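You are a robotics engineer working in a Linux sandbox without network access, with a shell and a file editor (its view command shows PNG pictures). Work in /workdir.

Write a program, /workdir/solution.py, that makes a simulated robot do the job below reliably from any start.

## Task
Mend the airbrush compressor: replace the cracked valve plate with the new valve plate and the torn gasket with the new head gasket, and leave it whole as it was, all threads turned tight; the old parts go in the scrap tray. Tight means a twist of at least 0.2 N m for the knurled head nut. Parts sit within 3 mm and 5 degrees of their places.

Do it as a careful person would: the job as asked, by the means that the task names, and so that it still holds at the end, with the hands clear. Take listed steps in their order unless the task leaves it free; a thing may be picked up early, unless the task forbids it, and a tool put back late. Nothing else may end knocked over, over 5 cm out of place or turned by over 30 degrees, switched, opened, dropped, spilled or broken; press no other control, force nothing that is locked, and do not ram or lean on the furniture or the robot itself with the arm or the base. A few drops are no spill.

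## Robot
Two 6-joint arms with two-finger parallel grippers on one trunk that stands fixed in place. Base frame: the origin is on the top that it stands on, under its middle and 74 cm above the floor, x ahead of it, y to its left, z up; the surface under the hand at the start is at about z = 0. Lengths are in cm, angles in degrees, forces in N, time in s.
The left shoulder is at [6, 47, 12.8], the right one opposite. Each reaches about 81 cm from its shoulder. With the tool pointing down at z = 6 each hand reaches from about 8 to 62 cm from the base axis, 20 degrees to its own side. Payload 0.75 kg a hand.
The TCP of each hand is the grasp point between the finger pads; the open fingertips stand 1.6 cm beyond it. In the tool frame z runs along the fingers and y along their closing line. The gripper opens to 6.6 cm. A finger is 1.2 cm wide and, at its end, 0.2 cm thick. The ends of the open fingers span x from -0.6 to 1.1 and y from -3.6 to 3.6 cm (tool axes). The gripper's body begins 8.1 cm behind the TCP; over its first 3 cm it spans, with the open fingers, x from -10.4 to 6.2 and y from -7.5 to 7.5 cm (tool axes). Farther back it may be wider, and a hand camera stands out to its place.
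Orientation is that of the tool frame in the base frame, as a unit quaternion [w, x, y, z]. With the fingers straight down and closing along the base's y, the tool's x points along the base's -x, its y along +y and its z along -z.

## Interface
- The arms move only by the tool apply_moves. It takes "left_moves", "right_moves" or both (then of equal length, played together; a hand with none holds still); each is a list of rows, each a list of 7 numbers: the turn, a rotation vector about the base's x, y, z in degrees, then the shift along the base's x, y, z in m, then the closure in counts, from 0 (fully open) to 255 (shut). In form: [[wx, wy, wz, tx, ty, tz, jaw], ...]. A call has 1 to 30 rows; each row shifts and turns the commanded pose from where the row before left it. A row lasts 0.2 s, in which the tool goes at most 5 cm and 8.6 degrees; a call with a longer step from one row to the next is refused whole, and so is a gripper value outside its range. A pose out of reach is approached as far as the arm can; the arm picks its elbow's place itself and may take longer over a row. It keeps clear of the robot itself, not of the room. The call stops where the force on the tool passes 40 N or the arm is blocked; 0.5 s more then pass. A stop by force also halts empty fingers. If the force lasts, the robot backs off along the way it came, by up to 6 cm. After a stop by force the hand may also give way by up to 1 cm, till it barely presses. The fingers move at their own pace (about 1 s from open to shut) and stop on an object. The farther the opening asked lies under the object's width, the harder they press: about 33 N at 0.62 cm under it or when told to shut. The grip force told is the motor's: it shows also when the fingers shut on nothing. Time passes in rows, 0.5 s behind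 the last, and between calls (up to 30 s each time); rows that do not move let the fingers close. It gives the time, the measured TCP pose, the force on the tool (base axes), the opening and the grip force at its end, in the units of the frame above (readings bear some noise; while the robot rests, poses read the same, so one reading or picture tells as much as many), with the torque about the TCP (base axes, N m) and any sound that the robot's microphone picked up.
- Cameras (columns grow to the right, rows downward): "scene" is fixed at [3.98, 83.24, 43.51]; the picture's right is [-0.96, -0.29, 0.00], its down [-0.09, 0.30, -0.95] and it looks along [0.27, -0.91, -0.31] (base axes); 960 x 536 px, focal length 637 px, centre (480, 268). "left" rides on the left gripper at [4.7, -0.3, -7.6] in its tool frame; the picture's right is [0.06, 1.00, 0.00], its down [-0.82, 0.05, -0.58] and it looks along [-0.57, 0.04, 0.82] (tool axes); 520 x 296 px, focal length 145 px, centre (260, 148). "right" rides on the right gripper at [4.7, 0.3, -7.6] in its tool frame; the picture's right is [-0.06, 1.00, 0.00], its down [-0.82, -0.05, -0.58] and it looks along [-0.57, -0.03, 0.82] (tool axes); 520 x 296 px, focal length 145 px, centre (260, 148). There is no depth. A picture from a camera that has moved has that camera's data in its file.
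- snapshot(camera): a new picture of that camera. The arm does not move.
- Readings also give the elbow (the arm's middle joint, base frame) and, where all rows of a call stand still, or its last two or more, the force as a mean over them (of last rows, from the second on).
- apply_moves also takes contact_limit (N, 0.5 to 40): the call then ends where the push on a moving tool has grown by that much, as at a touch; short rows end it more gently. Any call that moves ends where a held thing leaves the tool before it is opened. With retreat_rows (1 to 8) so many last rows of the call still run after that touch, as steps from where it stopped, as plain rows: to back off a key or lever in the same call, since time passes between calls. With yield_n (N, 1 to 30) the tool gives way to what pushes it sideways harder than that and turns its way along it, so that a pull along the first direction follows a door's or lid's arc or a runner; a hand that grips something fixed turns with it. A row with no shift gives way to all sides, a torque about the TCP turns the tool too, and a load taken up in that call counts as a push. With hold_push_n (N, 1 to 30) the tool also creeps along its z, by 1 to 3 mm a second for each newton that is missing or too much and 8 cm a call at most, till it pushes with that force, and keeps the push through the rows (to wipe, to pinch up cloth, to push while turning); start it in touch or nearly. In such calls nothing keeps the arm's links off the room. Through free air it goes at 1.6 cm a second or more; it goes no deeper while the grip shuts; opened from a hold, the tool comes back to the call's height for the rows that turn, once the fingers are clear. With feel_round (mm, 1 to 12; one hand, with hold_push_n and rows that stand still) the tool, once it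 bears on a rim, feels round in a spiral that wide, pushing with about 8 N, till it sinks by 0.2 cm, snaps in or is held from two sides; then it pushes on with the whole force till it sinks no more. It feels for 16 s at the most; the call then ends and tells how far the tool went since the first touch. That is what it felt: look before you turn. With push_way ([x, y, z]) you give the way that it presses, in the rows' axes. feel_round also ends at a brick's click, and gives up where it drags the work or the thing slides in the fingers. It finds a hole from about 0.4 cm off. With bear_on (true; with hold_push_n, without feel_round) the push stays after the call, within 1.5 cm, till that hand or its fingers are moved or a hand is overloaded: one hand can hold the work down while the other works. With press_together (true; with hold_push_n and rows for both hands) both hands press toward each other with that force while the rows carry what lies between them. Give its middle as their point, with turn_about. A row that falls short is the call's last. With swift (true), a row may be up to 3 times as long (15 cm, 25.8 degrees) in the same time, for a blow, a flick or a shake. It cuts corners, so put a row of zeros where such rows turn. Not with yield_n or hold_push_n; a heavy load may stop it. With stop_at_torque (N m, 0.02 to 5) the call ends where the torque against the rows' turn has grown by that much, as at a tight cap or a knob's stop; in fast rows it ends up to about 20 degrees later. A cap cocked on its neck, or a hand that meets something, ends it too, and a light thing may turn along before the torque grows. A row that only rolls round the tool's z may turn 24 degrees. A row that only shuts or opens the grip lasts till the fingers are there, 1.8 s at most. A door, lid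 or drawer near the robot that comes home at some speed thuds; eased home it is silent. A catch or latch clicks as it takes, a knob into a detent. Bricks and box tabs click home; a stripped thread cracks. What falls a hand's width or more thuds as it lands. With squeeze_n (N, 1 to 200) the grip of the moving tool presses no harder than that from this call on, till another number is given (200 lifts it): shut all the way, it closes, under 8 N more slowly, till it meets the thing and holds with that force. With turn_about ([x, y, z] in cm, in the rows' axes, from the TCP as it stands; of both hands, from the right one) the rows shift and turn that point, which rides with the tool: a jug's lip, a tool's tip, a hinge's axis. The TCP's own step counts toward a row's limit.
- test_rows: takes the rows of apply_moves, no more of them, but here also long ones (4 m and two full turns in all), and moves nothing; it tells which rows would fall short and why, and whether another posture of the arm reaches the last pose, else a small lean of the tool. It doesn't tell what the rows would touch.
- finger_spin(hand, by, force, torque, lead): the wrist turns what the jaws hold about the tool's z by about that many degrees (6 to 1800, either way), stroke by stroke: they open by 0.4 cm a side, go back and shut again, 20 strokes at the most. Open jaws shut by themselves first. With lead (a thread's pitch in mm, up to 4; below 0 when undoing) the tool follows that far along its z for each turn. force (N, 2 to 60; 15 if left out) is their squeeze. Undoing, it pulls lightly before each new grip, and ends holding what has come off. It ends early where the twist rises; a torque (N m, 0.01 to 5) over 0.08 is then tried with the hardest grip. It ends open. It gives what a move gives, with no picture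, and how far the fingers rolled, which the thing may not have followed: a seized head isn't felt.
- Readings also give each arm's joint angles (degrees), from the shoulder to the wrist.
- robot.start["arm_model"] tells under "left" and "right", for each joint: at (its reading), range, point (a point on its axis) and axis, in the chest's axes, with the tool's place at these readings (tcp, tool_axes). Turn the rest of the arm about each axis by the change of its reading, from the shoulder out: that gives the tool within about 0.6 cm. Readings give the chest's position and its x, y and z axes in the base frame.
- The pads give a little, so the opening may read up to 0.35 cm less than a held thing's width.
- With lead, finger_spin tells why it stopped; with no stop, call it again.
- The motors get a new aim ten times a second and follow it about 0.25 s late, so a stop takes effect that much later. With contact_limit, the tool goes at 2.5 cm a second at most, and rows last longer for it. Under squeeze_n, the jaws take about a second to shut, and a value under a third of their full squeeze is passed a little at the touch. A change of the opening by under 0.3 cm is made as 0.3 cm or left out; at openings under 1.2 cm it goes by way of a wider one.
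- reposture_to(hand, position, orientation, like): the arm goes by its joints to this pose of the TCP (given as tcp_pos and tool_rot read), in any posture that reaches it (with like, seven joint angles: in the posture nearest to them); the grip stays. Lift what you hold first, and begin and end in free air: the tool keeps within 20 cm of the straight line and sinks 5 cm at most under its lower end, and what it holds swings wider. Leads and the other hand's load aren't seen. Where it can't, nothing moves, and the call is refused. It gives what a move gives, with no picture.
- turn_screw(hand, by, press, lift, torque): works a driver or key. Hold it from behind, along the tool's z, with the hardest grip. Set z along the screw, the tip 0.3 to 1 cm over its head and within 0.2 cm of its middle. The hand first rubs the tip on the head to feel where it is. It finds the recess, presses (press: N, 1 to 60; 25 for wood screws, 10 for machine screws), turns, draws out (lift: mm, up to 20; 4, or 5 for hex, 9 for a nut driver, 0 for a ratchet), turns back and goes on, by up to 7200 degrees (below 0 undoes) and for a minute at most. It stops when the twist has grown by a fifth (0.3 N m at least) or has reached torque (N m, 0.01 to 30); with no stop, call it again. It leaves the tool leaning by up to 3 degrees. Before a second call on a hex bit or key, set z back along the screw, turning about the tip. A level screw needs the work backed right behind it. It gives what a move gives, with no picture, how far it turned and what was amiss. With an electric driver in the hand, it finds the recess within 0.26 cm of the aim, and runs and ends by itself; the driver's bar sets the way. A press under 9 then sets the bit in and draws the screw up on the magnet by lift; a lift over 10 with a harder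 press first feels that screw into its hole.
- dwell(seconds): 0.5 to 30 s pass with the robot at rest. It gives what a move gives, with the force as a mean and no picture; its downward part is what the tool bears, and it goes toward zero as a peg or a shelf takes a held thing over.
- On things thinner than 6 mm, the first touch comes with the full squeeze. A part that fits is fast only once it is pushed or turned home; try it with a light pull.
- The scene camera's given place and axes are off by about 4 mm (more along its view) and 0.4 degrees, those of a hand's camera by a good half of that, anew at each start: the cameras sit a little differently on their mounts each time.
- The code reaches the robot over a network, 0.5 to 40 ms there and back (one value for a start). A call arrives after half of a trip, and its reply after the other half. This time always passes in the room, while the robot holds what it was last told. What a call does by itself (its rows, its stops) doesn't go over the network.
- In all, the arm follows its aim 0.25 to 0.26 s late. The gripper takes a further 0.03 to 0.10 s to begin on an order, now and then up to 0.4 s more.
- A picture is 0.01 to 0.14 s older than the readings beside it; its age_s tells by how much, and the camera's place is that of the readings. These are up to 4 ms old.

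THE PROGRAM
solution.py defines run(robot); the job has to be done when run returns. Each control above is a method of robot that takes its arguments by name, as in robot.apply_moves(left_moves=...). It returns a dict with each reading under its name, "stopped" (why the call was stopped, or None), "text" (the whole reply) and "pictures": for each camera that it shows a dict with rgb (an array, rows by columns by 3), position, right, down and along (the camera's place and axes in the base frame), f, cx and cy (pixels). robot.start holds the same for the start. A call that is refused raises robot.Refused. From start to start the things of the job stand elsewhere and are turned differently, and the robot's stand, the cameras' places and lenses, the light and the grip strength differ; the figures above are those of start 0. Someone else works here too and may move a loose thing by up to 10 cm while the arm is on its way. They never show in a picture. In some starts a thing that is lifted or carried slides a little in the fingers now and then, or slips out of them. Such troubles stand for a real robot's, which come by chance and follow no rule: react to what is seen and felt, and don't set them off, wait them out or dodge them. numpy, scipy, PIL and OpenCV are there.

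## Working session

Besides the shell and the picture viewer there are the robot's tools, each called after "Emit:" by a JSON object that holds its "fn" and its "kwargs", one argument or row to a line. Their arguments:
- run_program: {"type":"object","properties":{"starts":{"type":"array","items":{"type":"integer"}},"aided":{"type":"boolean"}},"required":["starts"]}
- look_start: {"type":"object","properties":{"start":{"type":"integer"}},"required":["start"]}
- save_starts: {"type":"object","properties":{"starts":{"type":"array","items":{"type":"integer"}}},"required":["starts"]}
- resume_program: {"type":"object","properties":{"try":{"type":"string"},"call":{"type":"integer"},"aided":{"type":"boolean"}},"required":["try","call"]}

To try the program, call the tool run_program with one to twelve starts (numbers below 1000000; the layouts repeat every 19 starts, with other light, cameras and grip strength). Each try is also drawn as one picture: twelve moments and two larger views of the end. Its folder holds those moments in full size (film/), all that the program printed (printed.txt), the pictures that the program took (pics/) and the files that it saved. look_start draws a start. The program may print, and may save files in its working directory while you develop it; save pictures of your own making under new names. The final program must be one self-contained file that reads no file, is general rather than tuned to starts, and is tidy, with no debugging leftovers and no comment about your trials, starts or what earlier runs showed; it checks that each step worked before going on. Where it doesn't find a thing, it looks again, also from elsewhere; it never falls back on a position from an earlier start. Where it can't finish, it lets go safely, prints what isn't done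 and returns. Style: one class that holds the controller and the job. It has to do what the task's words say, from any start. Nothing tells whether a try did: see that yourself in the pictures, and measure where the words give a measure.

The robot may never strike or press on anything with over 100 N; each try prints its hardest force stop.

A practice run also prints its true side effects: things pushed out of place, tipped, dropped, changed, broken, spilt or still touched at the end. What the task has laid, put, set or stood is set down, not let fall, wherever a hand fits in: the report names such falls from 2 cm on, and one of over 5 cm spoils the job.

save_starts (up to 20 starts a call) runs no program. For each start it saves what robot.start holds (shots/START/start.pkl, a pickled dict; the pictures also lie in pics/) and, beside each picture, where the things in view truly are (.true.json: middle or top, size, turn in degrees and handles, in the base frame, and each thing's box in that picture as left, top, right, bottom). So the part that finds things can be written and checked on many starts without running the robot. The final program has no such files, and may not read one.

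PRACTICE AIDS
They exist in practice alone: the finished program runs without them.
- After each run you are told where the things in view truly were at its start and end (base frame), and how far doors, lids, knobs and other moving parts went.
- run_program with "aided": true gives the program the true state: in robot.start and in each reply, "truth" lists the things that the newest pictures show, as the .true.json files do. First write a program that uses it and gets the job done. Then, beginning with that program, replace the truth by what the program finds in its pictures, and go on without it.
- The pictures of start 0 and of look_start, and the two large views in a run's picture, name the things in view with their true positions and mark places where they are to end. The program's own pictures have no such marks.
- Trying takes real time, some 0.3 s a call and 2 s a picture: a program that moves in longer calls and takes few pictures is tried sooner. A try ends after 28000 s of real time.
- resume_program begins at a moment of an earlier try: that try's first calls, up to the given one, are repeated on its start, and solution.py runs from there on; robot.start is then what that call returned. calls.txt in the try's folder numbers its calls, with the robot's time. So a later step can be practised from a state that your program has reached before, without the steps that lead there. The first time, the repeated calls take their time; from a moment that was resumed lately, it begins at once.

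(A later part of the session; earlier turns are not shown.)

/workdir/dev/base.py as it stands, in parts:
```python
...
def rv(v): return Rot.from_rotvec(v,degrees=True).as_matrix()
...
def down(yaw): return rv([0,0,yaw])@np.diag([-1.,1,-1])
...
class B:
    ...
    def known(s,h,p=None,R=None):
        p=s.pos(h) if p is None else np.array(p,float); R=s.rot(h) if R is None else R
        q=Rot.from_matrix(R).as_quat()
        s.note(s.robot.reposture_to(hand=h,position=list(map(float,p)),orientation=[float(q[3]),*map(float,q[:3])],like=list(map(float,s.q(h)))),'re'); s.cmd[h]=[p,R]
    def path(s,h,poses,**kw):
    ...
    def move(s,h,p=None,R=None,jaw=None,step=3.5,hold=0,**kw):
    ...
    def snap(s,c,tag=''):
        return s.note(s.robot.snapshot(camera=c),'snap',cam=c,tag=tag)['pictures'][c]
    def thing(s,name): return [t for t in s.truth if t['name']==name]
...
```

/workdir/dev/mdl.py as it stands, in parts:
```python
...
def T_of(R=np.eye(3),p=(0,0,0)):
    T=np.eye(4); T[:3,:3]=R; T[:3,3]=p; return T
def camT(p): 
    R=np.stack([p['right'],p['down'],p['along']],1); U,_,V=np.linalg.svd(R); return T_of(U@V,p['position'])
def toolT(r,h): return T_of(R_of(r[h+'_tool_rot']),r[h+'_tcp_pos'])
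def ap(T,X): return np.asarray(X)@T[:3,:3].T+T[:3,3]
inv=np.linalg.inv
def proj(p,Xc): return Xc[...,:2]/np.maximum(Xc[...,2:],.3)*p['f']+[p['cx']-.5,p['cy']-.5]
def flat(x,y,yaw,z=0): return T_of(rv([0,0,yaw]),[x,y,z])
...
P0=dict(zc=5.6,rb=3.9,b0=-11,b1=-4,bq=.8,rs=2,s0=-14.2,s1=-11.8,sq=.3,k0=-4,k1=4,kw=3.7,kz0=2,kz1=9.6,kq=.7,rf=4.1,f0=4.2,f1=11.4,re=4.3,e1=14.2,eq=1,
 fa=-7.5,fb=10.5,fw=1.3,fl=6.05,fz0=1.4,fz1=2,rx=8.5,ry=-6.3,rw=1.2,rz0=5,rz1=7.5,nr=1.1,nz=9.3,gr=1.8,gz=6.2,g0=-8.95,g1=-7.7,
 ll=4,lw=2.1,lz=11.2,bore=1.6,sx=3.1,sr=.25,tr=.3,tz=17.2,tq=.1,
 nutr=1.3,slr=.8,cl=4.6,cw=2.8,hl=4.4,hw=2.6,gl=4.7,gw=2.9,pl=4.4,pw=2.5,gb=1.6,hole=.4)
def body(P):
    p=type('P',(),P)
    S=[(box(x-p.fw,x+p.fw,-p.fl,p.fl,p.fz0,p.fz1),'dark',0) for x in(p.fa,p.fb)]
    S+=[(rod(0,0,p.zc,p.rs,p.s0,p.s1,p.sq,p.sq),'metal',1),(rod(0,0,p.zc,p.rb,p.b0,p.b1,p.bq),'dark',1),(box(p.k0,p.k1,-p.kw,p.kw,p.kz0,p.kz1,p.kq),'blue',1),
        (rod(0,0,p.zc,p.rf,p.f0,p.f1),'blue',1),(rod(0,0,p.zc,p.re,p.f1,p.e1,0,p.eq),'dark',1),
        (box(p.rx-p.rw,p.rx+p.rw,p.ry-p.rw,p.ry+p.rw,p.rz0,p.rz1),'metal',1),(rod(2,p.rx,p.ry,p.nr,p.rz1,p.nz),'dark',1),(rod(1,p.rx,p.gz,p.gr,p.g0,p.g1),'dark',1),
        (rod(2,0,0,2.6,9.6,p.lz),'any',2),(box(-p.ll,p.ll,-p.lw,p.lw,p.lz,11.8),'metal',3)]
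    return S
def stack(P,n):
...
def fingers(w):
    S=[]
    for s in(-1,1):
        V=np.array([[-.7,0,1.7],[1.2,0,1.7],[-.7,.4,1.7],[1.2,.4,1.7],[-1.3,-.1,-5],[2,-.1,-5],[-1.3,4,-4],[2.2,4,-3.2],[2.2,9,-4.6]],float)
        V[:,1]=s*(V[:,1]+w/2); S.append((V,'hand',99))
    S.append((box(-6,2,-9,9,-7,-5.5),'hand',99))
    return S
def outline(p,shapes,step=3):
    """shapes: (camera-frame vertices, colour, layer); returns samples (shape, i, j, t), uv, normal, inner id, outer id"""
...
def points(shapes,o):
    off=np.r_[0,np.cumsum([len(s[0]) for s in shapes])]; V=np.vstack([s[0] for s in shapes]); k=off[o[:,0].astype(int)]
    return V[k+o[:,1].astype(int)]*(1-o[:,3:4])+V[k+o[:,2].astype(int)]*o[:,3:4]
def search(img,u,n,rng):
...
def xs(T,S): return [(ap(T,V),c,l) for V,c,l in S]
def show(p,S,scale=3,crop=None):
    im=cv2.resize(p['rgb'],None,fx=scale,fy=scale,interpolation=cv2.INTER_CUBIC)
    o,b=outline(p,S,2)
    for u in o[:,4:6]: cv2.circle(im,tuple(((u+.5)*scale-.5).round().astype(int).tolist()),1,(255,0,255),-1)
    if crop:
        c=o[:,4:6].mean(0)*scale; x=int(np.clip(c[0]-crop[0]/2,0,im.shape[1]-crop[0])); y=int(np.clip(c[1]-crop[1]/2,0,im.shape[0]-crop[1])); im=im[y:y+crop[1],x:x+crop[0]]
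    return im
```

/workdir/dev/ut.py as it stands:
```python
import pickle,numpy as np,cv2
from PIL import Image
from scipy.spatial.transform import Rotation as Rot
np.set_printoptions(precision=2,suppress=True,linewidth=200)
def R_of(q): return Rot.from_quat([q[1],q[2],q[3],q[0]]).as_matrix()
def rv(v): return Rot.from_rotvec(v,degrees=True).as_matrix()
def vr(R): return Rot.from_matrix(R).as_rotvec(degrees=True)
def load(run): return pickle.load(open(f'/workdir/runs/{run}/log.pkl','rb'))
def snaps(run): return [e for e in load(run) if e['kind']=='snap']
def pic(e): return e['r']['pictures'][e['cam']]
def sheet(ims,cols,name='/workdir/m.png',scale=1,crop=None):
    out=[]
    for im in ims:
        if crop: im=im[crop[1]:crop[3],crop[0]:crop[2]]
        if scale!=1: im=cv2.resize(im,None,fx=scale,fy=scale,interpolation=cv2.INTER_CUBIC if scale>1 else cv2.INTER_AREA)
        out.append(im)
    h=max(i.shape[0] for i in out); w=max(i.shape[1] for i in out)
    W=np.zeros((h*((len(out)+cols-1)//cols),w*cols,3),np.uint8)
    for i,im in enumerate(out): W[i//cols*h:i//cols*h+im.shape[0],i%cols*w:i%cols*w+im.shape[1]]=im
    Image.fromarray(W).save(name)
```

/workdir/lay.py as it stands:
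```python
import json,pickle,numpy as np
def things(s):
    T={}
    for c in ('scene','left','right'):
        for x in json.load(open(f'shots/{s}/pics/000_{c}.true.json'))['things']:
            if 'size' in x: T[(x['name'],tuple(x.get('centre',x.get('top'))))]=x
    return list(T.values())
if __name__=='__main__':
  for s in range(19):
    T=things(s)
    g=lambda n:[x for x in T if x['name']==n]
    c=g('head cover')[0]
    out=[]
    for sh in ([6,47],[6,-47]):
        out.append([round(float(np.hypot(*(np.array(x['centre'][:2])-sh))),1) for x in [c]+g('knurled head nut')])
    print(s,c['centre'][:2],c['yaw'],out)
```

View /workdir/m.png

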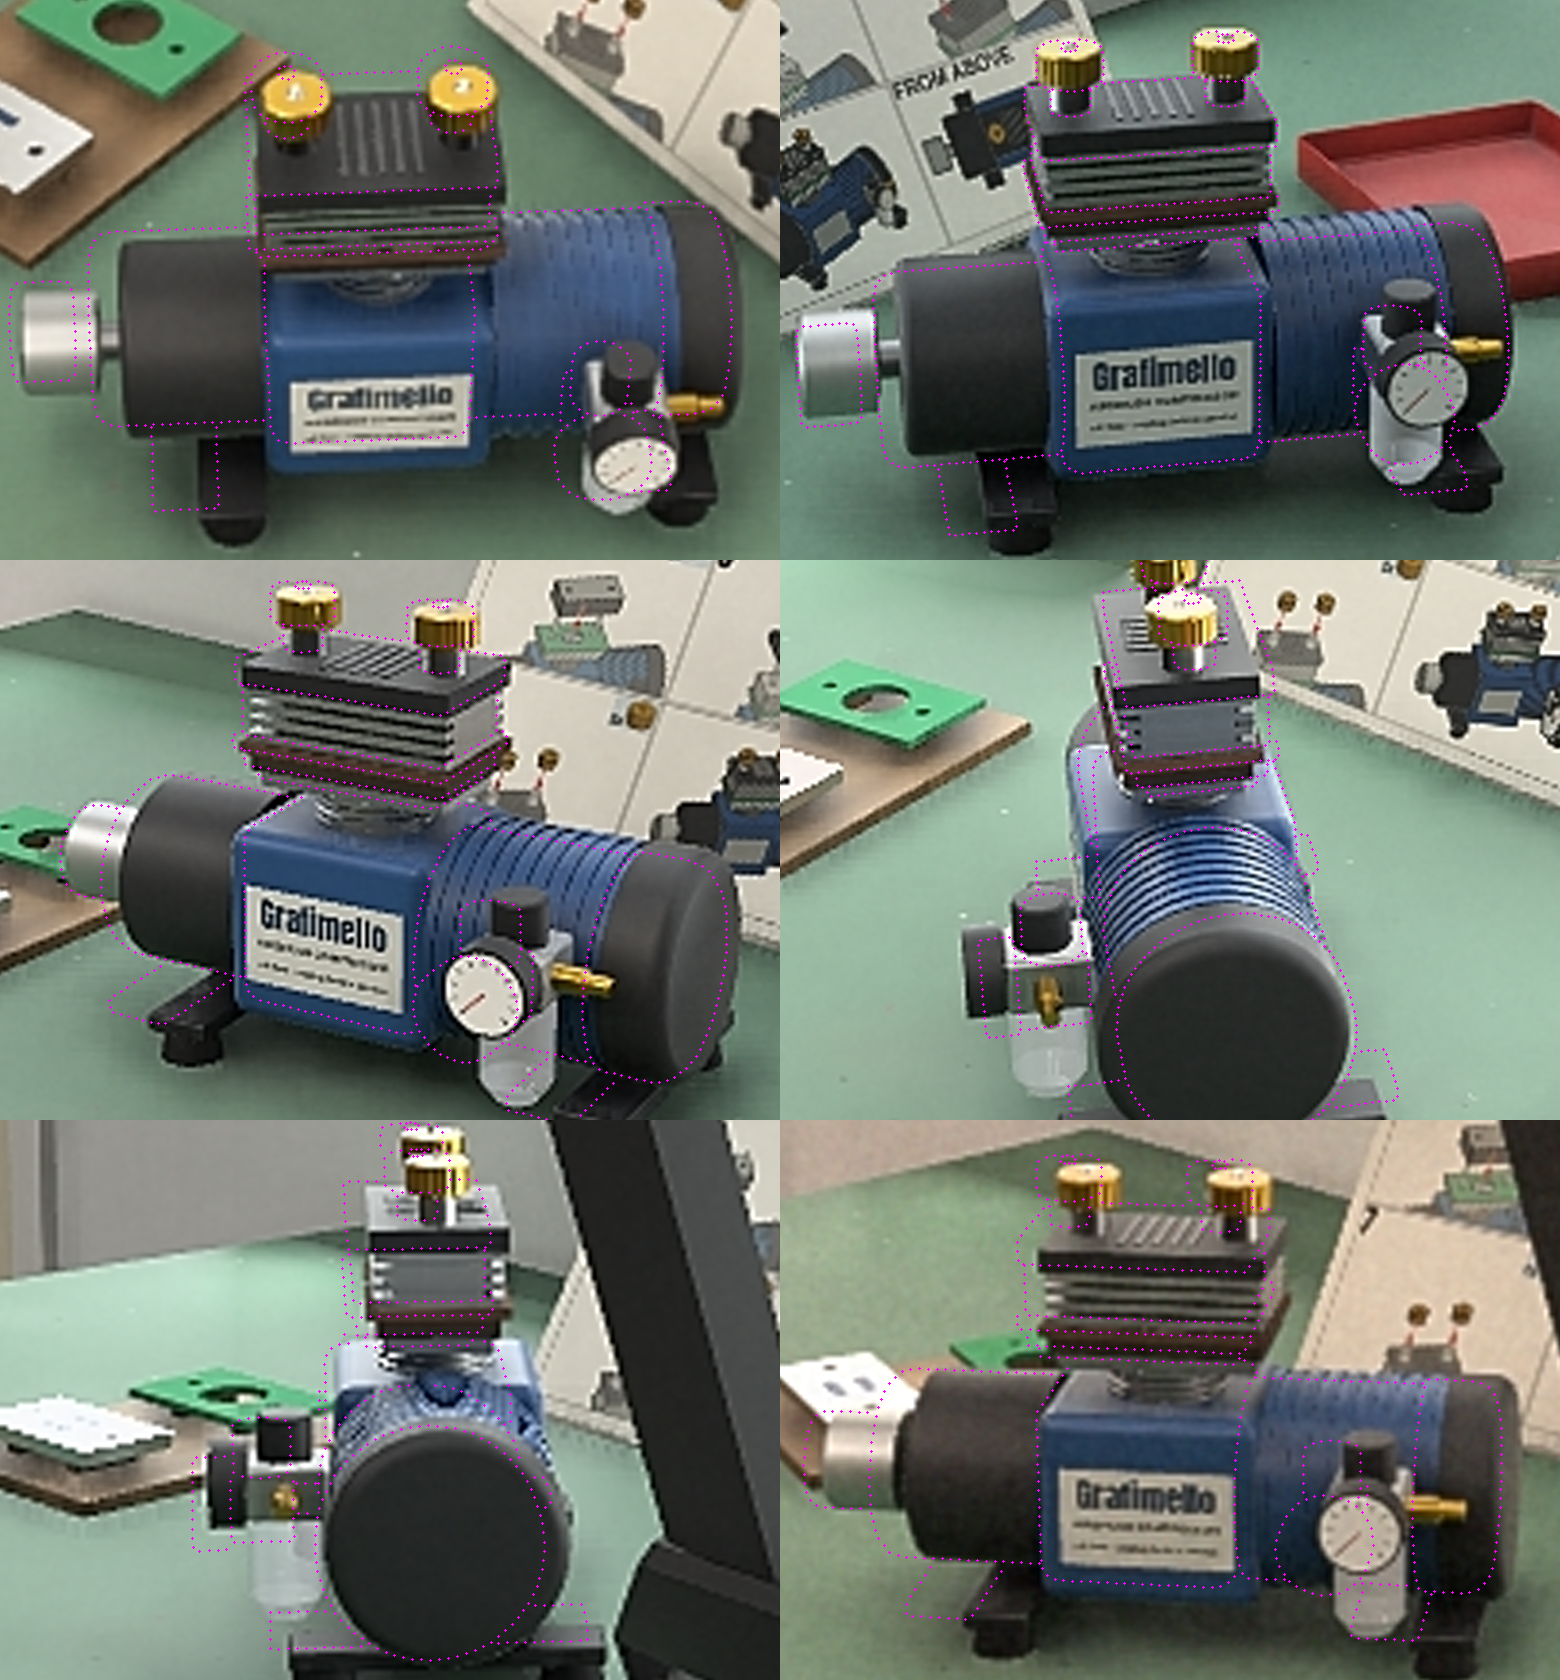

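```bash
cd /workdir; cat > dev/e10.py <<'E'
def clamp(h,p,R,lim=59.):
    sh=np.array([6,47 if h=='left' else -47,12.8]); p=np.array(p,float); w=p-20*R[:,2]-sh
    hmax=np.sqrt(lim**2-w[2]**2); d=np.hypot(*w[:2])
    if d>hmax: p[:2]-=w[:2]/d*(d-hmax)
    return p
def go(b):
    rng=np.random.default_rng(1)
    for h,s in(('left',1),('right',-1)):
        b.known(h,[28,35*s,32],down(0))
    for c in('scene','left','right'): b.snap(c,'init')
    cov=b.thing('head cover')[0]; c=np.array(cov['centre']); yaw=cov['yaw']
    for h,s,other in(('left',1,'spares board'),('right',-1,'scrap tray')):
        o=np.array(b.thing(other)[0]['centre']); oy=b.thing(other)[0]['yaw']
        for dy in (-45,0,45,90,135,180,225):
            for z,off in ((28,-3),(23.5,0)):
                R=down(yaw+dy); b.move(h,clamp(h,[c[0],c[1],z]+R[:,0]*(-off)*-1,R),R); b.snap(h,'comp')
        R=down(yaw+(0 if h=='left' else 180)); p=clamp(h,[c[0],c[1],23.5],R,58.5); b.move(h,p,R); b.snap(h,'rep')
        for k in range(10):
            d=rng.normal(size=3); d[2]=abs(d[2])*.5; w=rng.normal(size=3)*[2,2,8]
            b.move(h,clamp(h,p+d*1.5,rv(w)@R),rv(w)@R); b.snap(h,'rep'); b.move(h,p,R); b.snap(h,'rep')
        b.move(h,[*o[:2],24],down(oy))
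        for dy in (0,60,120,180):
            for z in (16,7):
                b.move(h,[*o[:2],z]+rng.normal(size=3)*[2,2,0],down(oy+dy)); b.snap(h,'side')
        b.move(h,[28,35*s,30],down(0))
E
cat dev/base.py dev/e10.py > solution.py
```

```text
(no output)
```

Emit:
{"fn": "run_program", "kwargs": {
  "starts": [0,3,8,9],
  "aided": true
}}

```text
start 0: the program ran to its end; ended at 141 s after 183 calls; force stops 0; side effects: none; picture: runs/014_start0/film.png
truly, at the start (base frame, cm): airbrush compressor middle [27.9, 3.1, 9.5], turned -106.0 degrees; valve plate middle [28.7, 27.9, 2.0], turned -94.0 degrees; head gasket middle [38.3, 27.3, 1.9], turned -94.0 degrees; cylinder head middle [29.3, 2.7, 14.2], turned -106.0 degrees; head cover middle [29.3, 2.7, 15.9], turned -106.0 degrees; spacer sleeve middle [30.2, 5.6, 16.9], turned -106.0 degrees; spacer sleeve middle [28.5, -0.3, 16.9], turned -106.0 degrees; knurled head nut middle [30.2, 5.6, 18.1], turned -106.0 degrees; knurled head nut middle [28.5, -0.3, 18.1], turned -106.0 degrees; cracked valve plate middle [29.3, 2.7, 12.2], turned -106.0 degrees; torn gasket middle [29.3, 2.7, 12.8], turned -106.0 degrees; scrap tray inside top [35.2, -29.5, 0.4], turned -111.0 degrees; spares board middle [33.5, 27.6, 0.8], turned -94.0 degrees; scrap tray middle [35.2, -29.5, 1.3], turned -111.0 degrees; compressor leaflet middle [62.6, 0.0, 13.3], turned -90.0 degrees
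truly, at the end (base frame, cm): airbrush compressor middle [27.9, 3.1, 9.5], turned -106.0 degrees; valve plate middle [28.7, 27.9, 2.0], turned -94.0 degrees; head gasket middle [38.3, 27.3, 1.9], turned -94.0 degrees; cylinder head middle [29.3, 2.7, 14.2], turned -106.0 degrees; head cover middle [29.3, 2.7, 15.9], turned -106.0 degrees; spacer sleeve middle [30.2, 5.6, 16.9], turned -106.0 degrees; spacer sleeve middle [28.5, -0.3, 16.9], turned -106.0 degrees; knurled head nut middle [30.2, 5.6, 18.1], turned -106.0 degrees; knurled head nut middle [28.5, -0.3, 18.1], turned -106.0 degrees; cracked valve plate middle [29.3, 2.7, 12.2], turned -106.0 degrees; torn gasket middle [29.3, 2.7, 12.8], turned -106.0 degrees; scrap tray inside top [35.2, -29.5, 0.4], turned -111.0 degrees; scrap tray middle [35.2, -29.5, 1.3], turned -111.0 degrees; spares board middle [33.5, 27.6, 0.8], turned -94.0 degrees; polishing cloth middle [33.8, -52.4, 1.7], its own corners [[34.6, -53.3, 0.1], [39.1, -43.9, 0.1], [36.4, -45.2, 3.4], [26.4, -65.6, 0.1]], 26% lying open

start 3: the program ran to its end; ended at 144 s after 183 calls; force stops 0; side effects: none; picture: runs/014_start3/film.png
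truly, at the start (base frame, cm): airbrush compressor middle [26.2, 1.9, 9.5], turned -78.0 degrees; valve plate middle [22.2, 25.9, 2.0], turned -86.0 degrees; head gasket middle [31.8, 26.5, 1.9], turned -86.0 degrees; cylinder head middle [27.7, 2.2, 14.2], turned -78.0 degrees; head cover middle [27.7, 2.2, 15.9], turned -78.0 degrees; spacer sleeve middle [27.1, 5.3, 16.9], turned -78.0 degrees; spacer sleeve middle [28.4, -0.8, 16.9], turned -78.0 degrees; knurled head nut middle [27.1, 5.3, 18.1], turned -78.0 degrees; knurled head nut middle [28.4, -0.8, 18.1], turned -78.0 degrees; cracked valve plate middle [27.7, 2.2, 12.2], turned -78.0 degrees; torn gasket middle [27.7, 2.2, 12.8], turned -78.0 degrees; scrap tray inside top [25.5, -28.1, 0.4], turned -82.0 degrees; spares board middle [27.0, 26.2, 0.8], turned -86.0 degrees; scrap tray middle [25.5, -28.1, 1.3], turned -82.0 degrees; compressor leaflet middle [56.7, -2.3, 13.3], turned -94.0 degrees
truly, at the end (base frame, cm): airbrush compressor middle [26.2, 1.9, 9.5], turned -78.0 degrees; valve plate middle [22.2, 25.9, 2.0], turned -86.0 degrees; head gasket middle [31.8, 26.5, 1.9], turned -86.0 degrees; cylinder head middle [27.7, 2.2, 14.2], turned -78.0 degrees; head cover middle [27.7, 2.2, 15.9], turned -78.0 degrees; spacer sleeve middle [27.1, 5.3, 16.9], turned -78.0 degrees; spacer sleeve middle [28.4, -0.8, 16.9], turned -78.0 degrees; knurled head nut middle [27.1, 5.3, 18.1], turned -78.0 degrees; knurled head nut middle [28.4, -0.8, 18.1], turned -78.0 degrees; cracked valve plate middle [27.7, 2.2, 12.2], turned -78.0 degrees; torn gasket middle [27.7, 2.2, 12.8], turned -78.0 degrees; scrap tray inside top [25.5, -28.1, 0.4], turned -82.0 degrees; scrap tray middle [25.5, -28.1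, 1.3], turned -82.0 degrees; spares board middle [27.0, 26.2, 0.8], turned -86.0 degrees; polishing cloth middle [28.8, -52.4, 1.7], its own corners [[29.6, -53.3, 0.1], [34.1, -43.9, 0.1], [31.4, -45.2, 3.4], [21.4, -65.6, 0.1]], 26% lying open

start 8: the program ran to its end; ended at 139 s after 183 calls; force stops 0; side effects: none; picture: runs/014_start8/film.png
truly, at the start (base frame, cm): airbrush compressor middle [22.9, 0.8, 9.5], turned -111.0 degrees; valve plate middle [27.8, 28.4, 2.0], turned -101.0 degrees; head gasket middle [37.2, 26.6, 1.9], turned -101.0 degrees; cylinder head middle [24.3, 0.3, 14.2], turned -111.0 degrees; head cover middle [24.3, 0.3, 15.9], turned -111.0 degrees; spacer sleeve middle [25.4, 3.2, 16.9], turned -111.0 degrees; spacer sleeve middle [23.2, -2.6, 16.9], turned -111.0 degrees; knurled head nut middle [25.4, 3.2, 18.1], turned -111.0 degrees; knurled head nut middle [23.2, -2.6, 18.1], turned -111.0 degrees; cracked valve plate middle [24.3, 0.3, 12.2], turned -111.0 degrees; torn gasket middle [24.3, 0.3, 12.8], turned -111.0 degrees; scrap tray inside top [34.8, -29.7, 0.4], turned -83.0 degrees; spares board middle [32.5, 27.5, 0.8], turned -101.0 degrees; scrap tray middle [34.8, -29.7, 1.3], turned -83.0 degrees; compressor leaflet middle [62.7, -2.8, 13.3], turned -91.0 degrees
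truly, at the end (base frame, cm): airbrush compressor middle [22.9, 0.8, 9.5], turned -111.0 degrees; valve plate middle [27.8, 28.4, 2.0], turned -101.0 degrees; head gasket middle [37.2, 26.6, 1.9], turned -101.0 degrees; cylinder head middle [24.3, 0.3, 14.2], turned -111.0 degrees; head cover middle [24.3, 0.3, 15.9], turned -111.0 degrees; spacer sleeve middle [25.4, 3.2, 16.9], turned -111.0 degrees; spacer sleeve middle [23.2, -2.6, 16.9], turned -111.0 degrees; knurled head nut middle [25.4, 3.2, 18.1], turned -111.0 degrees; knurled head nut middle [23.2, -2.6, 18.1], turned -111.0 degrees; cracked valve plate middle [24.3, 0.3, 12.2], turned -111.0 degrees; torn gasket middle [24.3, 0.3, 12.8], turned -111.0 degrees; scrap tray inside top [34.8, -29.7, 0.4], turned -83.0 degrees; scrap tray middle [34.8, -29.7, 1.3], turned -83.0 degrees; spares board middle [32.5, 27.5, 0.8], turned -101.0 degrees; polishing cloth middle [33.8, -52.4, 1.7], its own corners [[34.6, -53.3, 0.1], [39.1, -43.9, 0.1], [36.4, -45.2, 3.4], [26.4, -65.6, 0.1]], 26% lying open

start 9: the program ran to its end; ended at 132 s after 182 calls; force stops 0; side effects: none; picture: runs/014_start9/film.png
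truly, at the start (base frame, cm): airbrush compressor middle [26.3, 4.9, 9.5], turned -63.0 degrees; valve plate middle [29.1, 30.1, 2.0], turned -91.0 degrees; head gasket middle [38.7, 29.9, 1.9], turned -91.0 degrees; cylinder head middle [27.7, 5.6, 14.2], turned -63.0 degrees; head cover middle [27.7, 5.6, 15.9], turned -63.0 degrees; spacer sleeve middle [26.3, 8.4, 16.9], turned -63.0 degrees; spacer sleeve middle [29.1, 2.9, 16.9], turned -63.0 degrees; knurled head nut middle [26.3, 8.4, 18.1], turned -63.0 degrees; knurled head nut middle [29.1, 2.9, 18.1], turned -63.0 degrees; cracked valve plate middle [27.7, 5.6, 12.2], turned -63.0 degrees; torn gasket middle [27.7, 5.6, 12.8], turned -63.0 degrees; scrap tray inside top [33.8, -24.6, 0.4], turned -79.0 degrees; polishing cloth middle [33.8, -47.4, 1.7], its own corners [[34.6, -48.3, 0.1], [39.1, -38.9, 0.1], [36.4, -40.2, 3.4], [26.4, -60.6, 0.1]], 26% lying open; spares board middle [33.9, 30.0, 0.8], turned -91.0 degrees; scrap tray middle [33.8, -24.6, 1.3], turned -79.0 degrees; folded t-shirt middle [14.1, -75.3, 3.1], turned -89.0 degrees
truly, at the end (base frame, cm): airbrush compressor middle [26.3, 4.9, 9.5], turned -63.0 degrees; valve plate middle [29.1, 30.1, 2.0], turned -91.0 degrees; head gasket middle [38.7, 29.9, 1.9], turned -91.0 degrees; cylinder head middle [27.7, 5.6, 14.2], turned -63.0 degrees; head cover middle [27.7, 5.6, 15.9], turned -63.0 degrees; spacer sleeve middle [26.3, 8.4, 16.9], turned -63.0 degrees; spacer sleeve middle [29.1, 2.9, 16.9], turned -63.0 degrees; knurled head nut middle [26.3, 8.4, 18.1], turned -63.0 degrees; knurled head nut middle [29.1, 2.9, 18.1], turned -63.0 degrees; cracked valve plate middle [27.7, 5.6, 12.2], turned -63.0 degrees; torn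 gasket middle [27.7, 5.6, 12.8], turned -63.0 degrees; scrap tray inside top [33.8, -24.6, 0.4], turned -79.0 degrees; spares board middle [33.9, 30.0, 0.8], turned -91.0 degrees; polishing cloth middle [33.8, -47.4, 1.7], its own corners [[34.6, -48.3, 0.1], [39.1, -38.9, 0.1], [36.4, -40.2, 3.4], [26.4, -60.6, 0.1]], 26% lying open; scrap tray middle [33.8, -24.6, 1.3], turned -79.0 degrees
```

```bash
cd /workdir/dev; grep -c STOP ../runs/014*/printed.txt; cat > a7.py <<'E'
from mdl import *
import sys,os
sys.path.insert(0,'/workdir'); os.chdir('/workdir')
from lay import things
P=dict(P0); P.update(b0=-10,s0=-14.2,s1=-11.2,fa=-6.2,fb=11.6,rx=9.5,rz0=5.8,rz1=8.2,nz=10,gz=7,kw=4,f1=11.8,fw=1.2)
views=[]
for s in range(19):
    st=pickle.load(open(f'/workdir/shots/{s}/start.pkl','rb')); p=st['pictures']['scene']
    c=[t for t in things(s) if t['name']=='head cover'][0]
    views.append([p,inv(camT(p))@flat(*c['centre'][:2],c['yaw']),p['rgb'].astype('f4')])
mk=lambda P:body(P)+stack(P,6)
free='zc rb b0 bq rs s0 s1 k0 k1 kw kz0 kz1 kq rf f1 re e1 eq fa fb fw fl fz0 fz1 rx ry rw rz0 rz1 nr nz gr gz g0 g1 nutr slr'.split()
def grad(p,X,n): return np.stack([n[:,0]/X[:,2],n[:,1]/X[:,2],-(n*(X[:,:2])).sum(1)/X[:,2]**2],1)*p['f']
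# coarse 2D shift
for v in views:
    p,T,img=v; o,_=outline(p,xs(T,mk(P)),2); g=cv2.GaussianBlur(img,(0,0),1); gx,gy=cv2.Sobel(g,-1,1,0),cv2.Sobel(g,-1,0,1); best=[]
    for dx in range(-14,15):
        for dy in range(-14,15):
            u=np.clip(np.round(o[:,4:6]+[dx,dy]).astype(int),0,[959,535]); e=np.linalg.norm(gx[u[:,1],u[:,0]]*o[:,6:7]+gy[u[:,1],u[:,0]]*o[:,7:8],axis=1)
            best.append((np.minimum(e,150).mean(),dx,dy))
    _,dx,dy=max(best); v[1]=T_of(rv(np.degrees([-dy/p['f'],dx/p['f'],0])))@T
for it,rng in enumerate((4,3,3,2.5,2,2,1.5,1.5)):
    S=mk(P); dS=[mk({**P,k:P[k]+.01}) for k in free]; nv=len(views); N=len(free)+6*nv; H=np.zeros((N,N)); B=np.zeros(N); rs=[]
    for i,(p,T,img) in enumerate(views):
        o,_=outline(p,xs(T,S),2); m,ok=search(img,o[:,4:6],o[:,6:8],rng); n=o[:,6:8]
        X0=points(S,o); X=ap(T,X0); r=((proj(p,X)-m)*n).sum(1); g=grad(p,X,n); c=ap(T,[0,0,10])
        J=np.zeros((len(o),N)); J[:,len(free)+6*i:][:,:6]=np.c_[np.cross(X-c,g),g]
        for k in range(len(free)): J[:,k]=(((points(dS[k],o)-X0)/.01@T[:3,:3].T)*g).sum(1)
        w=ok/(1+(r/(rng*.3))**2); H+=J.T@(J*w[:,None]); B+=J.T@(w*r); rs.append(np.median(abs(r[ok])))
    H+=np.diag([50]*len(free)+[1e5,1e5,1e5,5,5,30]*nv); d=-np.linalg.solve(H,B)*1.3
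    for k,f in enumerate(free): P[f]+=d[k]
    for i,v in enumerate(views):
        e=d[len(free)+6*i:][:6]; R=Rot.from_rotvec(e[:3]).as_matrix(); c=ap(v[1],[0,0,10]); v[1]=T_of(R,c+e[3:]-R@c)@v[1]
    print(rng,np.mean(rs))
print({k:round(float(P[k]),2) for k in free}); pickle.dump(P,open('/workdir/dev/P1.pkl','wb'))
sheet([show(views[s][0],xs(views[s][1],mk(P)),4*views[s][1][2,3]/views[s][0]['f']*5,(640,460)) for s in (15,16,3,17)],2)
E
python a7.py
```

```text
../runs/014_start0/printed.txt:0
../runs/014_start3/printed.txt:0
../runs/014_start8/printed.txt:0
../runs/014_start9/printed.txt:0
4 0.7639110479917508
3 0.5268476494759514
3 0.47563087683795624
2.5 0.42258132418224703
2 0.3715380093965153
2 0.34461722326906324
1.5 0.2915652953455952
1.5 0.2686159684151201
{'zc': 5.91, 'rb': 3.94, 'b0': -10.18, 'bq': 0.31, 'rs': 2.11, 's0': -14.21, 's1': -10.95, 'k0': -4.53, 'k1': 4.34, 'kw': 4.15, 'kz0': 1.78, 'kz1': 9.78, 'kq': 0.61, 'rf': 4.11, 'f1': 11.66, 're': 4.57, 'e1': 14.18, 'eq': 0.59, 'fa': -5.99, 'fb': 12.03, 'fw': 1.33, 'fl': 6.05, 'fz0': 1.81, 'fz1': 1.85, 'rx': 9.27, 'ry': -6.25, 'rw': 1.25, 'rz0': 6.15, 'rz1': 8.45, 'nr': 1.18, 'nz': 10.06, 'gr': 1.66, 'gz': 7.38, 'g0': -9.01, 'g1': -7.53, 'nutr': 1.27, 'slr': 0.77}
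```

View /workdir/m.png

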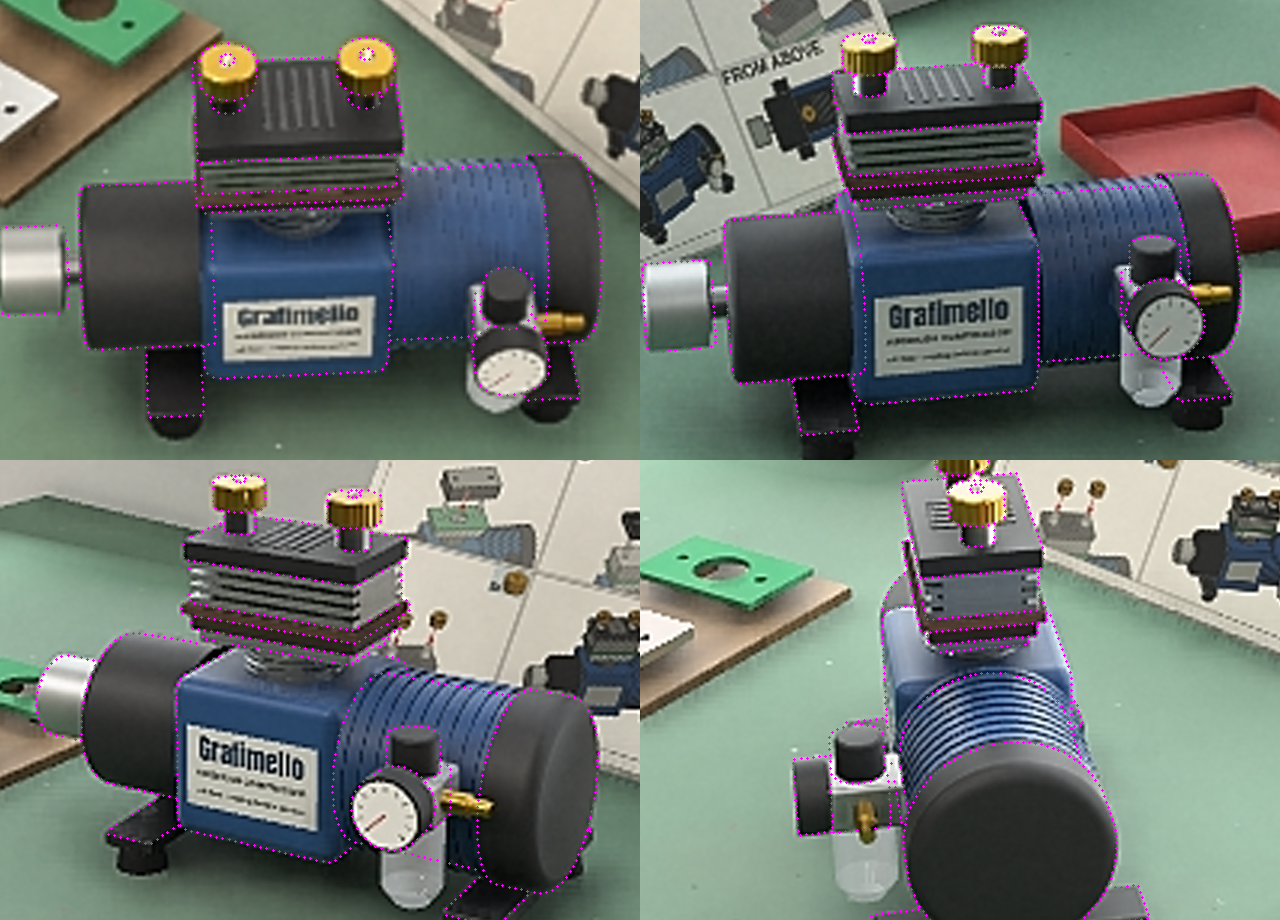

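```bash
cd /workdir/dev; cat > a8.py <<'E'
from mdl import *
import sys,os
ims=[]
for s in range(19):
    st=pickle.load(open(f'/workdir/shots/{s}/start.pkl','rb'))
    for c in('left','right'):
        p=st['pictures'][c]; im=p['rgb'].astype(float)+2; a=np.log(im[...,0]/im[...,1]); b=np.log(im[...,2]/im[...,1])
        m=(a<-.08)&(a>-.6)&(b<.06)&(b>-.5)&(im[...,1]>70)
        ref=np.median(im[m],0); print(s,c[0],round(p['f']),ref.astype(int),np.log(ref[[0,2]]/ref[1]),'%.2f'%m.mean(),end=' | ')
        ims.append(p['rgb'])
    print()
sheet(ims[:36],6,scale=.5)
E
python a8.py
```

```text
0 l 145 [134 162 137] [-0.19 -0.17] 0.31 | 0 r 145 [129 164 140] [-0.24 -0.16] 0.36 | 
1 l 145 [137 171 147] [-0.22 -0.15] 0.26 | 1 r 145 [155 187 156] [-0.19 -0.18] 0.29 | 
2 l 145 [160 200 172] [-0.22 -0.15] 0.30 | 2 r 145 [137 176 154] [-0.25 -0.13] 0.36 | 
3 l 145 [137 172 148] [-0.23 -0.15] 0.28 | 3 r 145 [122 150 128] [-0.21 -0.16] 0.31 | 
4 l 145 [122 154 130] [-0.23 -0.17] 0.24 | 4 r 145 [113 150 128] [-0.28 -0.16] 0.39 | 
5 l 145 [140 174 150] [-0.22 -0.15] 0.29 | 5 r 145 [143 173 147] [-0.19 -0.16] 0.29 | 
6 l 145 [148 182 165] [-0.21 -0.1 ] 0.22 | 6 r 145 [137 178 164] [-0.26 -0.08] 0.32 | 
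7 l 145 [136 173 150] [-0.24 -0.14] 0.29 | 7 r 145 [112 140 122] [-0.22 -0.14] 0.25 | 
8 l 145 [125 163 143] [-0.27 -0.13] 0.29 | 8 r 145 [123 159 138] [-0.26 -0.14] 0.34 | 
9 l 145 [118 153 139] [-0.26 -0.1 ] 0.31 | 9 r 145 [123 159 146] [-0.26 -0.09] 0.26 | 
10 l 145 [135 163 126] [-0.19 -0.26] 0.31 | 10 r 145 [119 146 118] [-0.2  -0.21] 0.26 | 
11 l 145 [120 149 121] [-0.22 -0.21] 0.26 | 11 r 145 [122 144 117] [-0.17 -0.21] 0.27 | 
12 l 145 [143 169 144] [-0.17 -0.16] 0.26 | 12 r 145 [114 157 142] [-0.32 -0.1 ] 0.52 | 
13 l 145 [134 154 124] [-0.14 -0.22] 0.25 | 13 r 145 [134 160 131] [-0.18 -0.2 ] 0.34 | 
14 l 145 [123 150 121] [-0.2  -0.21] 0.26 | 14 r 145 [129 158 133] [-0.2  -0.17] 0.36 | 
15 l 145 [101 131 112] [-0.26 -0.16] 0.32 | 15 r 145 [121 152 126] [-0.23 -0.19] 0.29 | 
16 l 145 [160 210 185] [-0.27 -0.13] 0.30 | 16 r 145 [118 152 128] [-0.25 -0.17] 0.32 | 
17 l 145 [157 200 173] [-0.24 -0.15] 0.31 | 17 r 145 [141 178 157] [-0.23 -0.13] 0.30 | 
18 l 145 [156 190 156] [-0.2 -0.2] 0.26 | 18 r 145 [144 179 154] [-0.22 -0.15] 0.26 | 
```

View /workdir/m.png

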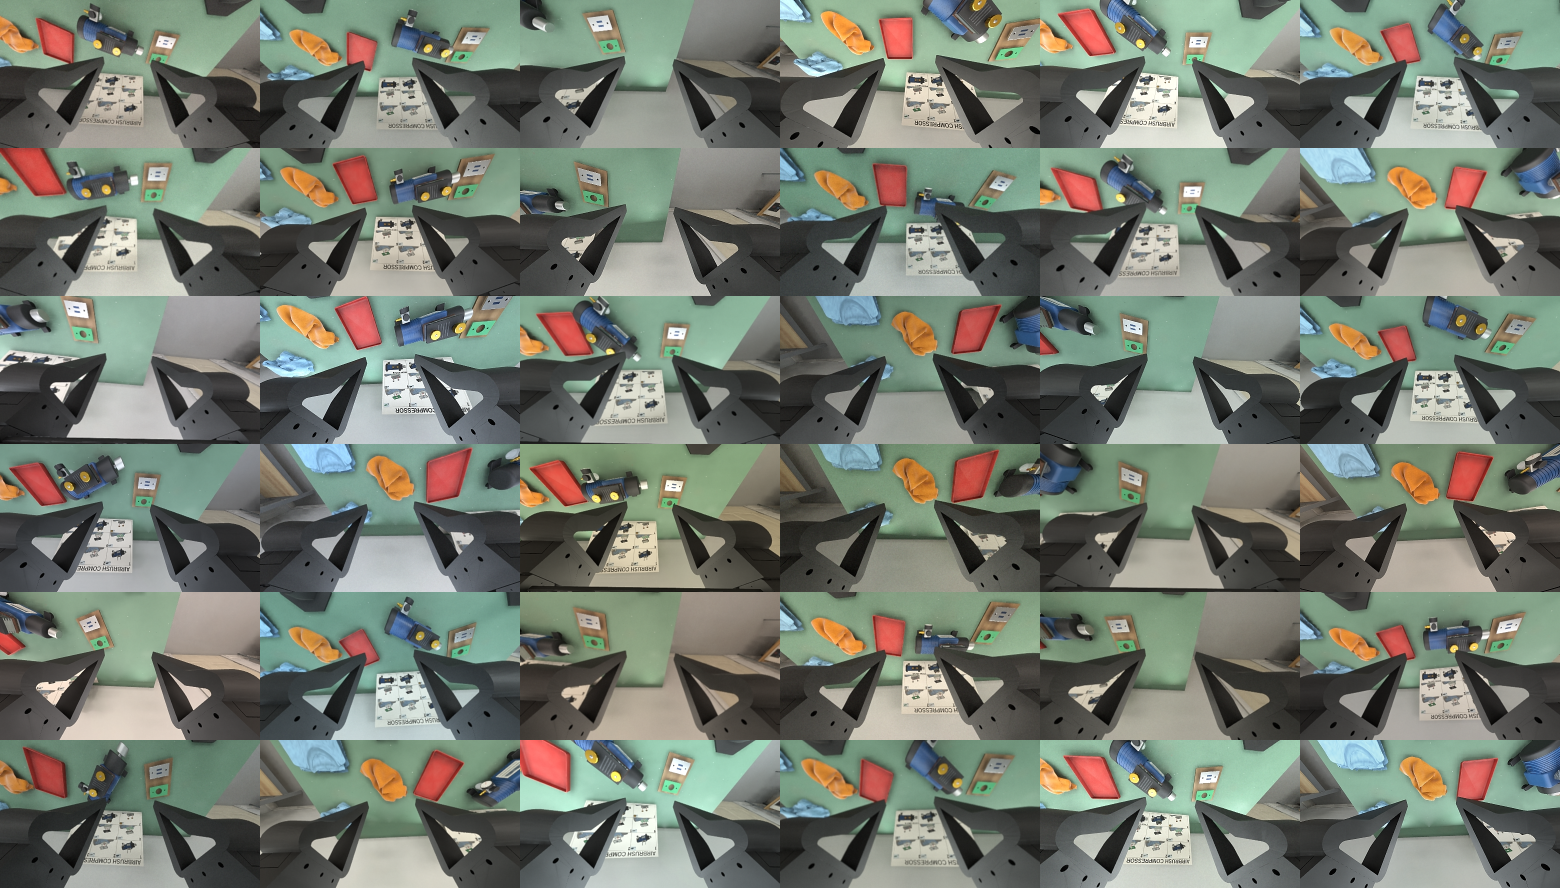

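```bash
cd /workdir/dev; cat > vis.py <<'E'
from mdl import *
#        log R/G, spread, log B/G, spread, log brightness from, to
COL=dict(table=(-.21,.06,-.15,.06,-.9,.35),dark=(0,.07,.01,.07,-3,-.45),metal=(0,.06,0,.06,-.6,.6),blue=(-.42,.2,.4,.16,-1.6,0),
 brass=(.22,.12,-1.1,.4,-1,.5),green=(-.75,.2,-.4,.1,-.5,.5),rust=(.4,.1,-.22,.08,-1.3,-.3),soot=(.17,.08,-.17,.08,-1.2,-.25),wood=(.27,.07,-.32,.08,-.9,.1),red=(.9,.25,-.05,.1,-1.5,0))
CI={c:i for i,c in enumerate(COL)}; CI['any']=CI['hand']=len(COL)
def feats(rgb):
    im=cv2.GaussianBlur(rgb.astype('f4'),(0,0),.6)+8; f=np.log(im); a=f[...,0]-f[...,1]; b=f[...,2]-f[...,1]
    m=(a<-.1)&(a>-.4)&(b<-.03)&(b>-.33)&(im[...,1]>80)
    ref=np.median(f[m],0) if m.sum()>2000 else np.log([143,176,151])
    return np.stack([a-(ref[0]-ref[1])-.21,b-(ref[2]-ref[1])-.15,f[...,1]-ref[1]],-1)
def prep(p):
    p=dict(p); F=feats(p['rgb']); L=[]
    for a,sa,b,sb,l0,l1 in COL.values():
        d=((F[...,0]-a)/sa)**2+((F[...,1]-b)/sb)**2+((F[...,2]-np.clip(F[...,2],l0,l1))/.15)**2
        L.append(1/(1+(d/5)**2))
    p['like']=np.stack(L+[np.full_like(L[0],.5)],-1); p['img']=p['rgb'].astype('f4'); p['T']=camT(p); return p
def like(p,u,c):
    H,W=p['like'].shape[:2]; x=np.clip(np.round(u[...,0]).astype(int),0,W-1); y=np.clip(np.round(u[...,1]).astype(int),0,H-1)
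    return p['like'][y,x,c]
def edges(p,own,others,step=3):
    S=own+others; o,b=outline(p,S,step); col=np.array([CI[s[1]] for s in S]+[CI['table']])
    k=o[:,0].astype(int); ci,co=col[k],col[b]; ok=(k<len(own))&(ci!=co)&(co<len(COL))
    return o[ok],ci[ok],co[ok]
def agree(p,u,n,ci,co,d=2):
    a,b=u-d*n,u+d*n; ia,ib,oa,ob=like(p,a,ci),like(p,b,ci),like(p,a,co),like(p,b,co)
    return .6*np.maximum(ia-ib,0)+.4*np.maximum(ob-oa,0)
def slide(p,own,others,rng):
    o,ci,co=edges(p,own,others,4)
    if len(o)<8: return 0,np.eye(4)
    g=np.arange(-rng,rng+1,2); D=np.stack(np.meshgrid(g,g),-1).reshape(-1,1,2)
    s=agree(p,o[:,4:6]+D,o[:,6:8],ci,co,2.5).mean(1); k=s.argmax(); u=o[:,4:6].mean(0)-[p['cx'],p['cy']]
    a,b=np.r_[u,p['f']],np.r_[u+D[k,0],p['f']]
    return s[k],T_of(Rot.from_rotvec(np.cross(a,b)/np.linalg.norm(a)/np.linalg.norm(b)).as_matrix())
def search2(p,o,ci,co,rng):
    u,n=o[:,4:6],o[:,6:8]; s=np.arange(-rng-1.5,rng+1.51,.25); t=n[:,::-1]*[1,-1]
    P=(u[:,None,None]+s[None,:,None,None]*n[:,None,None]+np.array([-.8,0,.8])[None,None,:,None]*t[:,None,None]).reshape(len(u),-1,2).astype('f4')
    V=cv2.remap(p['img'],P[...,0],P[...,1],cv2.INTER_CUBIC,borderMode=cv2.BORDER_REPLICATE).reshape(len(u),len(s),3,3).mean(2)
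    G=np.linalg.norm(V[:,8:]-V[:,:-8],axis=2); s=s[4:-4]
    peak=np.zeros_like(G); peak[:,1:-1]=(G[:,1:-1]>=G[:,2:])&(G[:,1:-1]>G[:,:-2])
    A=agree(p,u[:,None]+s[:,None]*n[:,None],n[:,None],ci[:,None],co[:,None])
    Q=peak*np.minimum(G/40,1)*(A+.1)
    k=np.clip((Q*np.exp(-.5*(s/rng)**2)).argmax(1),1,len(s)-2); i=np.arange(len(u))
    a,b,c=G[i,k-1],G[i,k],G[i,k+1]
    d=s[k]+.25*np.clip(.5*(a-c)/np.minimum(a-2*b+c,-1e-6),-1,1)
    return u+d[:,None]*n,np.minimum(Q[i,k]*1.6,1)*(b>12)
def grad(p,X,n): return np.stack([n[:,0]/X[:,2],n[:,1]/X[:,2],-(n*(X[:,:2]/X[:,2:])).sum(1)/X[:,2]],1)*p['f']
def twist(T): return np.r_[Rot.from_matrix(T[:3,:3]).as_rotvec(),T[:3,3]]
def untwist(d): return T_of(Rot.from_rotvec(d[:3]).as_matrix(),d[3:])
def fit(p,S,T,others,sig,prior=None,rngs=(6,4,3,2,1.5,1.5)):
    prior=T if prior is None else prior; W=np.diag(1/np.r_[np.radians(sig[:3]),sig[3:]]**2)
    for rng in rngs:
        o,ci,co=edges(p,xs(T,S),others)
        if len(o)<8: return T,0,None
        m,w0=search2(p,o,ci,co,rng); n=o[:,6:8]; X0=points(S,o)
        for it in range(3):
            X=ap(T,X0); r=((proj(p,X)-m)*n).sum(1); g=grad(p,X,n)@T[:3,:3]; J=np.c_[np.cross(X0,g),g]
            w=w0/(1+(r/(rng*.3))**2); H=J.T@(J*w[:,None])
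            T=T@untwist(-np.linalg.solve(H+W,J.T@(w*r)+W@twist(inv(prior)@T)))
    return T,w.mean(),dict(o=o,m=m,w=w,w0=w0,r=r,H=H,ci=ci,co=co)
def show2(p,S,T,others,info=None,scale=3,crop=None):
    im=cv2.resize(p['rgb'],None,fx=scale,fy=scale,interpolation=cv2.INTER_CUBIC)
    o,ci,co=edges(p,xs(T,S),others)
    if len(o):
        m,w=search2(p,o,ci,co,1.5); w=w/(1+(((o[:,4:6]-m)*o[:,6:8]).sum(1)/.45)**2)
        for u,k in zip(o[:,4:6],w): cv2.circle(im,tuple(((u+.5)*scale-.5).round().astype(int).tolist()),1,(255,0,255) if k>.3 else (255,255,0),-1)
    for V,c,l in others:
        if c=='hand': cv2.polylines(im,[cv2.convexHull(np.round((proj(p,V)+.5)*scale).astype('i4'))],True,(0,255,255))
    if crop: im=im[int(crop[1]*scale):int(crop[3]*scale),int(crop[0]*scale):int(crop[2]*scale)]
    return im
E
cat > a9.py <<'E'
from vis import *
import sys,os,time
P=pickle.load(open('P1.pkl','rb')); P.update(rf=4.4,fz0=1.4,b1=-4.4,f0=4.4)
sys.path.insert(0,'/workdir'); os.chdir('/workdir')
from lay import things
S=xs(T_of(p=[0,0,-15]),body(P)+stack(P,6)); out=[]; ims=[]
for s in (0,3,8,9):
    c=[t for t in things(s) if t['name']=='head cover'][0]; W=flat(*c['centre'][:2],c['yaw'],15)
    for i,e in enumerate(snaps(f'014_start{s}')):
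        if e['tag'] not in('comp','rep'): continue
        t0=time.time(); p=prep(pic(e)); h=e['cam']; F=xs(inv(p['T'])@toolT(e['last'],h),fingers(e['last'][h+'_grip_width']))
        T0=inv(p['T'])@W; sc,D=slide(p,xs(T0,S),F,20); T=D@T0
        T,q,info=fit(p,S,T,F,np.array([4,4,6,2,2,1.]),rngs=(8,6,4,3,2,1.5,1.5))
        out.append(dict(s=s,i=i,h=h,T=T,q=q,tag=e['tag'],W=W))
        if e['tag']=='comp' and i%4==0: ims.append(show2(p,S,T,F,scale=1.5,crop=(90,0,430,220)))
    print(s,np.array([o['q'] for o in out if o['s']==s]),time.time()-t0)
pickle.dump(out,open('dev/fits1.pkl','wb')); sheet(ims[::2][:12],3)
E
python a9.py
```

```text
0 [0.63 0.6  0.55 0.56 0.48 0.52 0.52 0.45 0.57 0.52 0.64 0.5  0.59 0.57 0.53 0.5  0.59 0.55 0.61 0.61 0.56 0.61 0.61 0.56 0.57 0.5  0.55 0.62 0.58 0.56 0.56 0.54 0.52 0.53 0.59 0.65 0.6  0.63 0.66
 0.61 0.58 0.52 0.52 0.59 0.5  0.55 0.57 0.61 0.55 0.55 0.56 0.56 0.55 0.53 0.57 0.55 0.55 0.56 0.58 0.53 0.56 0.56 0.58 0.55 0.52 0.56 0.56 0.56 0.56 0.54] 0.09320235252380371
3 [0.5  0.51 0.53 0.48 0.49 0.5  0.59 0.5  0.61 0.51 0.59 0.49 0.56 0.53 0.59 0.51 0.52 0.42 0.55 0.55 0.56 0.59 0.55 0.49 0.57 0.46 0.59 0.57 0.59 0.58 0.57 0.49 0.54 0.59 0.6  0.66 0.58 0.7  0.64
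 0.59 0.54 0.56 0.59 0.54 0.53 0.52 0.51 0.57 0.6  0.54 0.56 0.55 0.54 0.53 0.56 0.54 0.54 0.52 0.57 0.56 0.55 0.52 0.56 0.53 0.55 0.52 0.55 0.5  0.52 0.55] 0.0975186824798584
8 [0.68 0.54 0.57 0.56 0.55 0.57 0.57 0.55 0.67 0.56 0.65 0.57 0.57 0.58 0.57 0.56 0.56 0.59 0.6  0.6  0.52 0.6  0.51 0.6  0.55 0.61 0.59 0.66 0.55 0.56 0.55 0.64 0.57 0.57 0.57 0.63 0.53 0.6  0.58
 0.64 0.58 0.6  0.51 0.57 0.61 0.62 0.51 0.61 0.57 0.47 0.53 0.5  0.56 0.49 0.55 0.55 0.61 0.57 0.54 0.51 0.52 0.51 0.58 0.5  0.62 0.5  0.58 0.55 0.53 0.54] 0.07096099853515625
9 [0.63 0.55 0.58 0.56 0.63 0.6  0.63 0.56 0.65 0.6  0.62 0.57 0.62 0.58 0.55 0.52 0.53 0.57 0.57 0.57 0.55 0.52 0.54 0.56 0.58 0.57 0.61 0.67 0.61 0.65 0.65 0.53 0.56 0.62 0.62 0.62 0.65 0.49 0.53
 0.6  0.59 0.58 0.56 0.55 0.56 0.52 0.51 0.49 0.59 0.49 0.47 0.49 0.51 0.49 0.48 0.49 0.51 0.5  0.54 0.49 0.49 0.51 0.54 0.49 0.51 0.47 0.51 0.5  0.49 0.48] 0.09363079071044922
```

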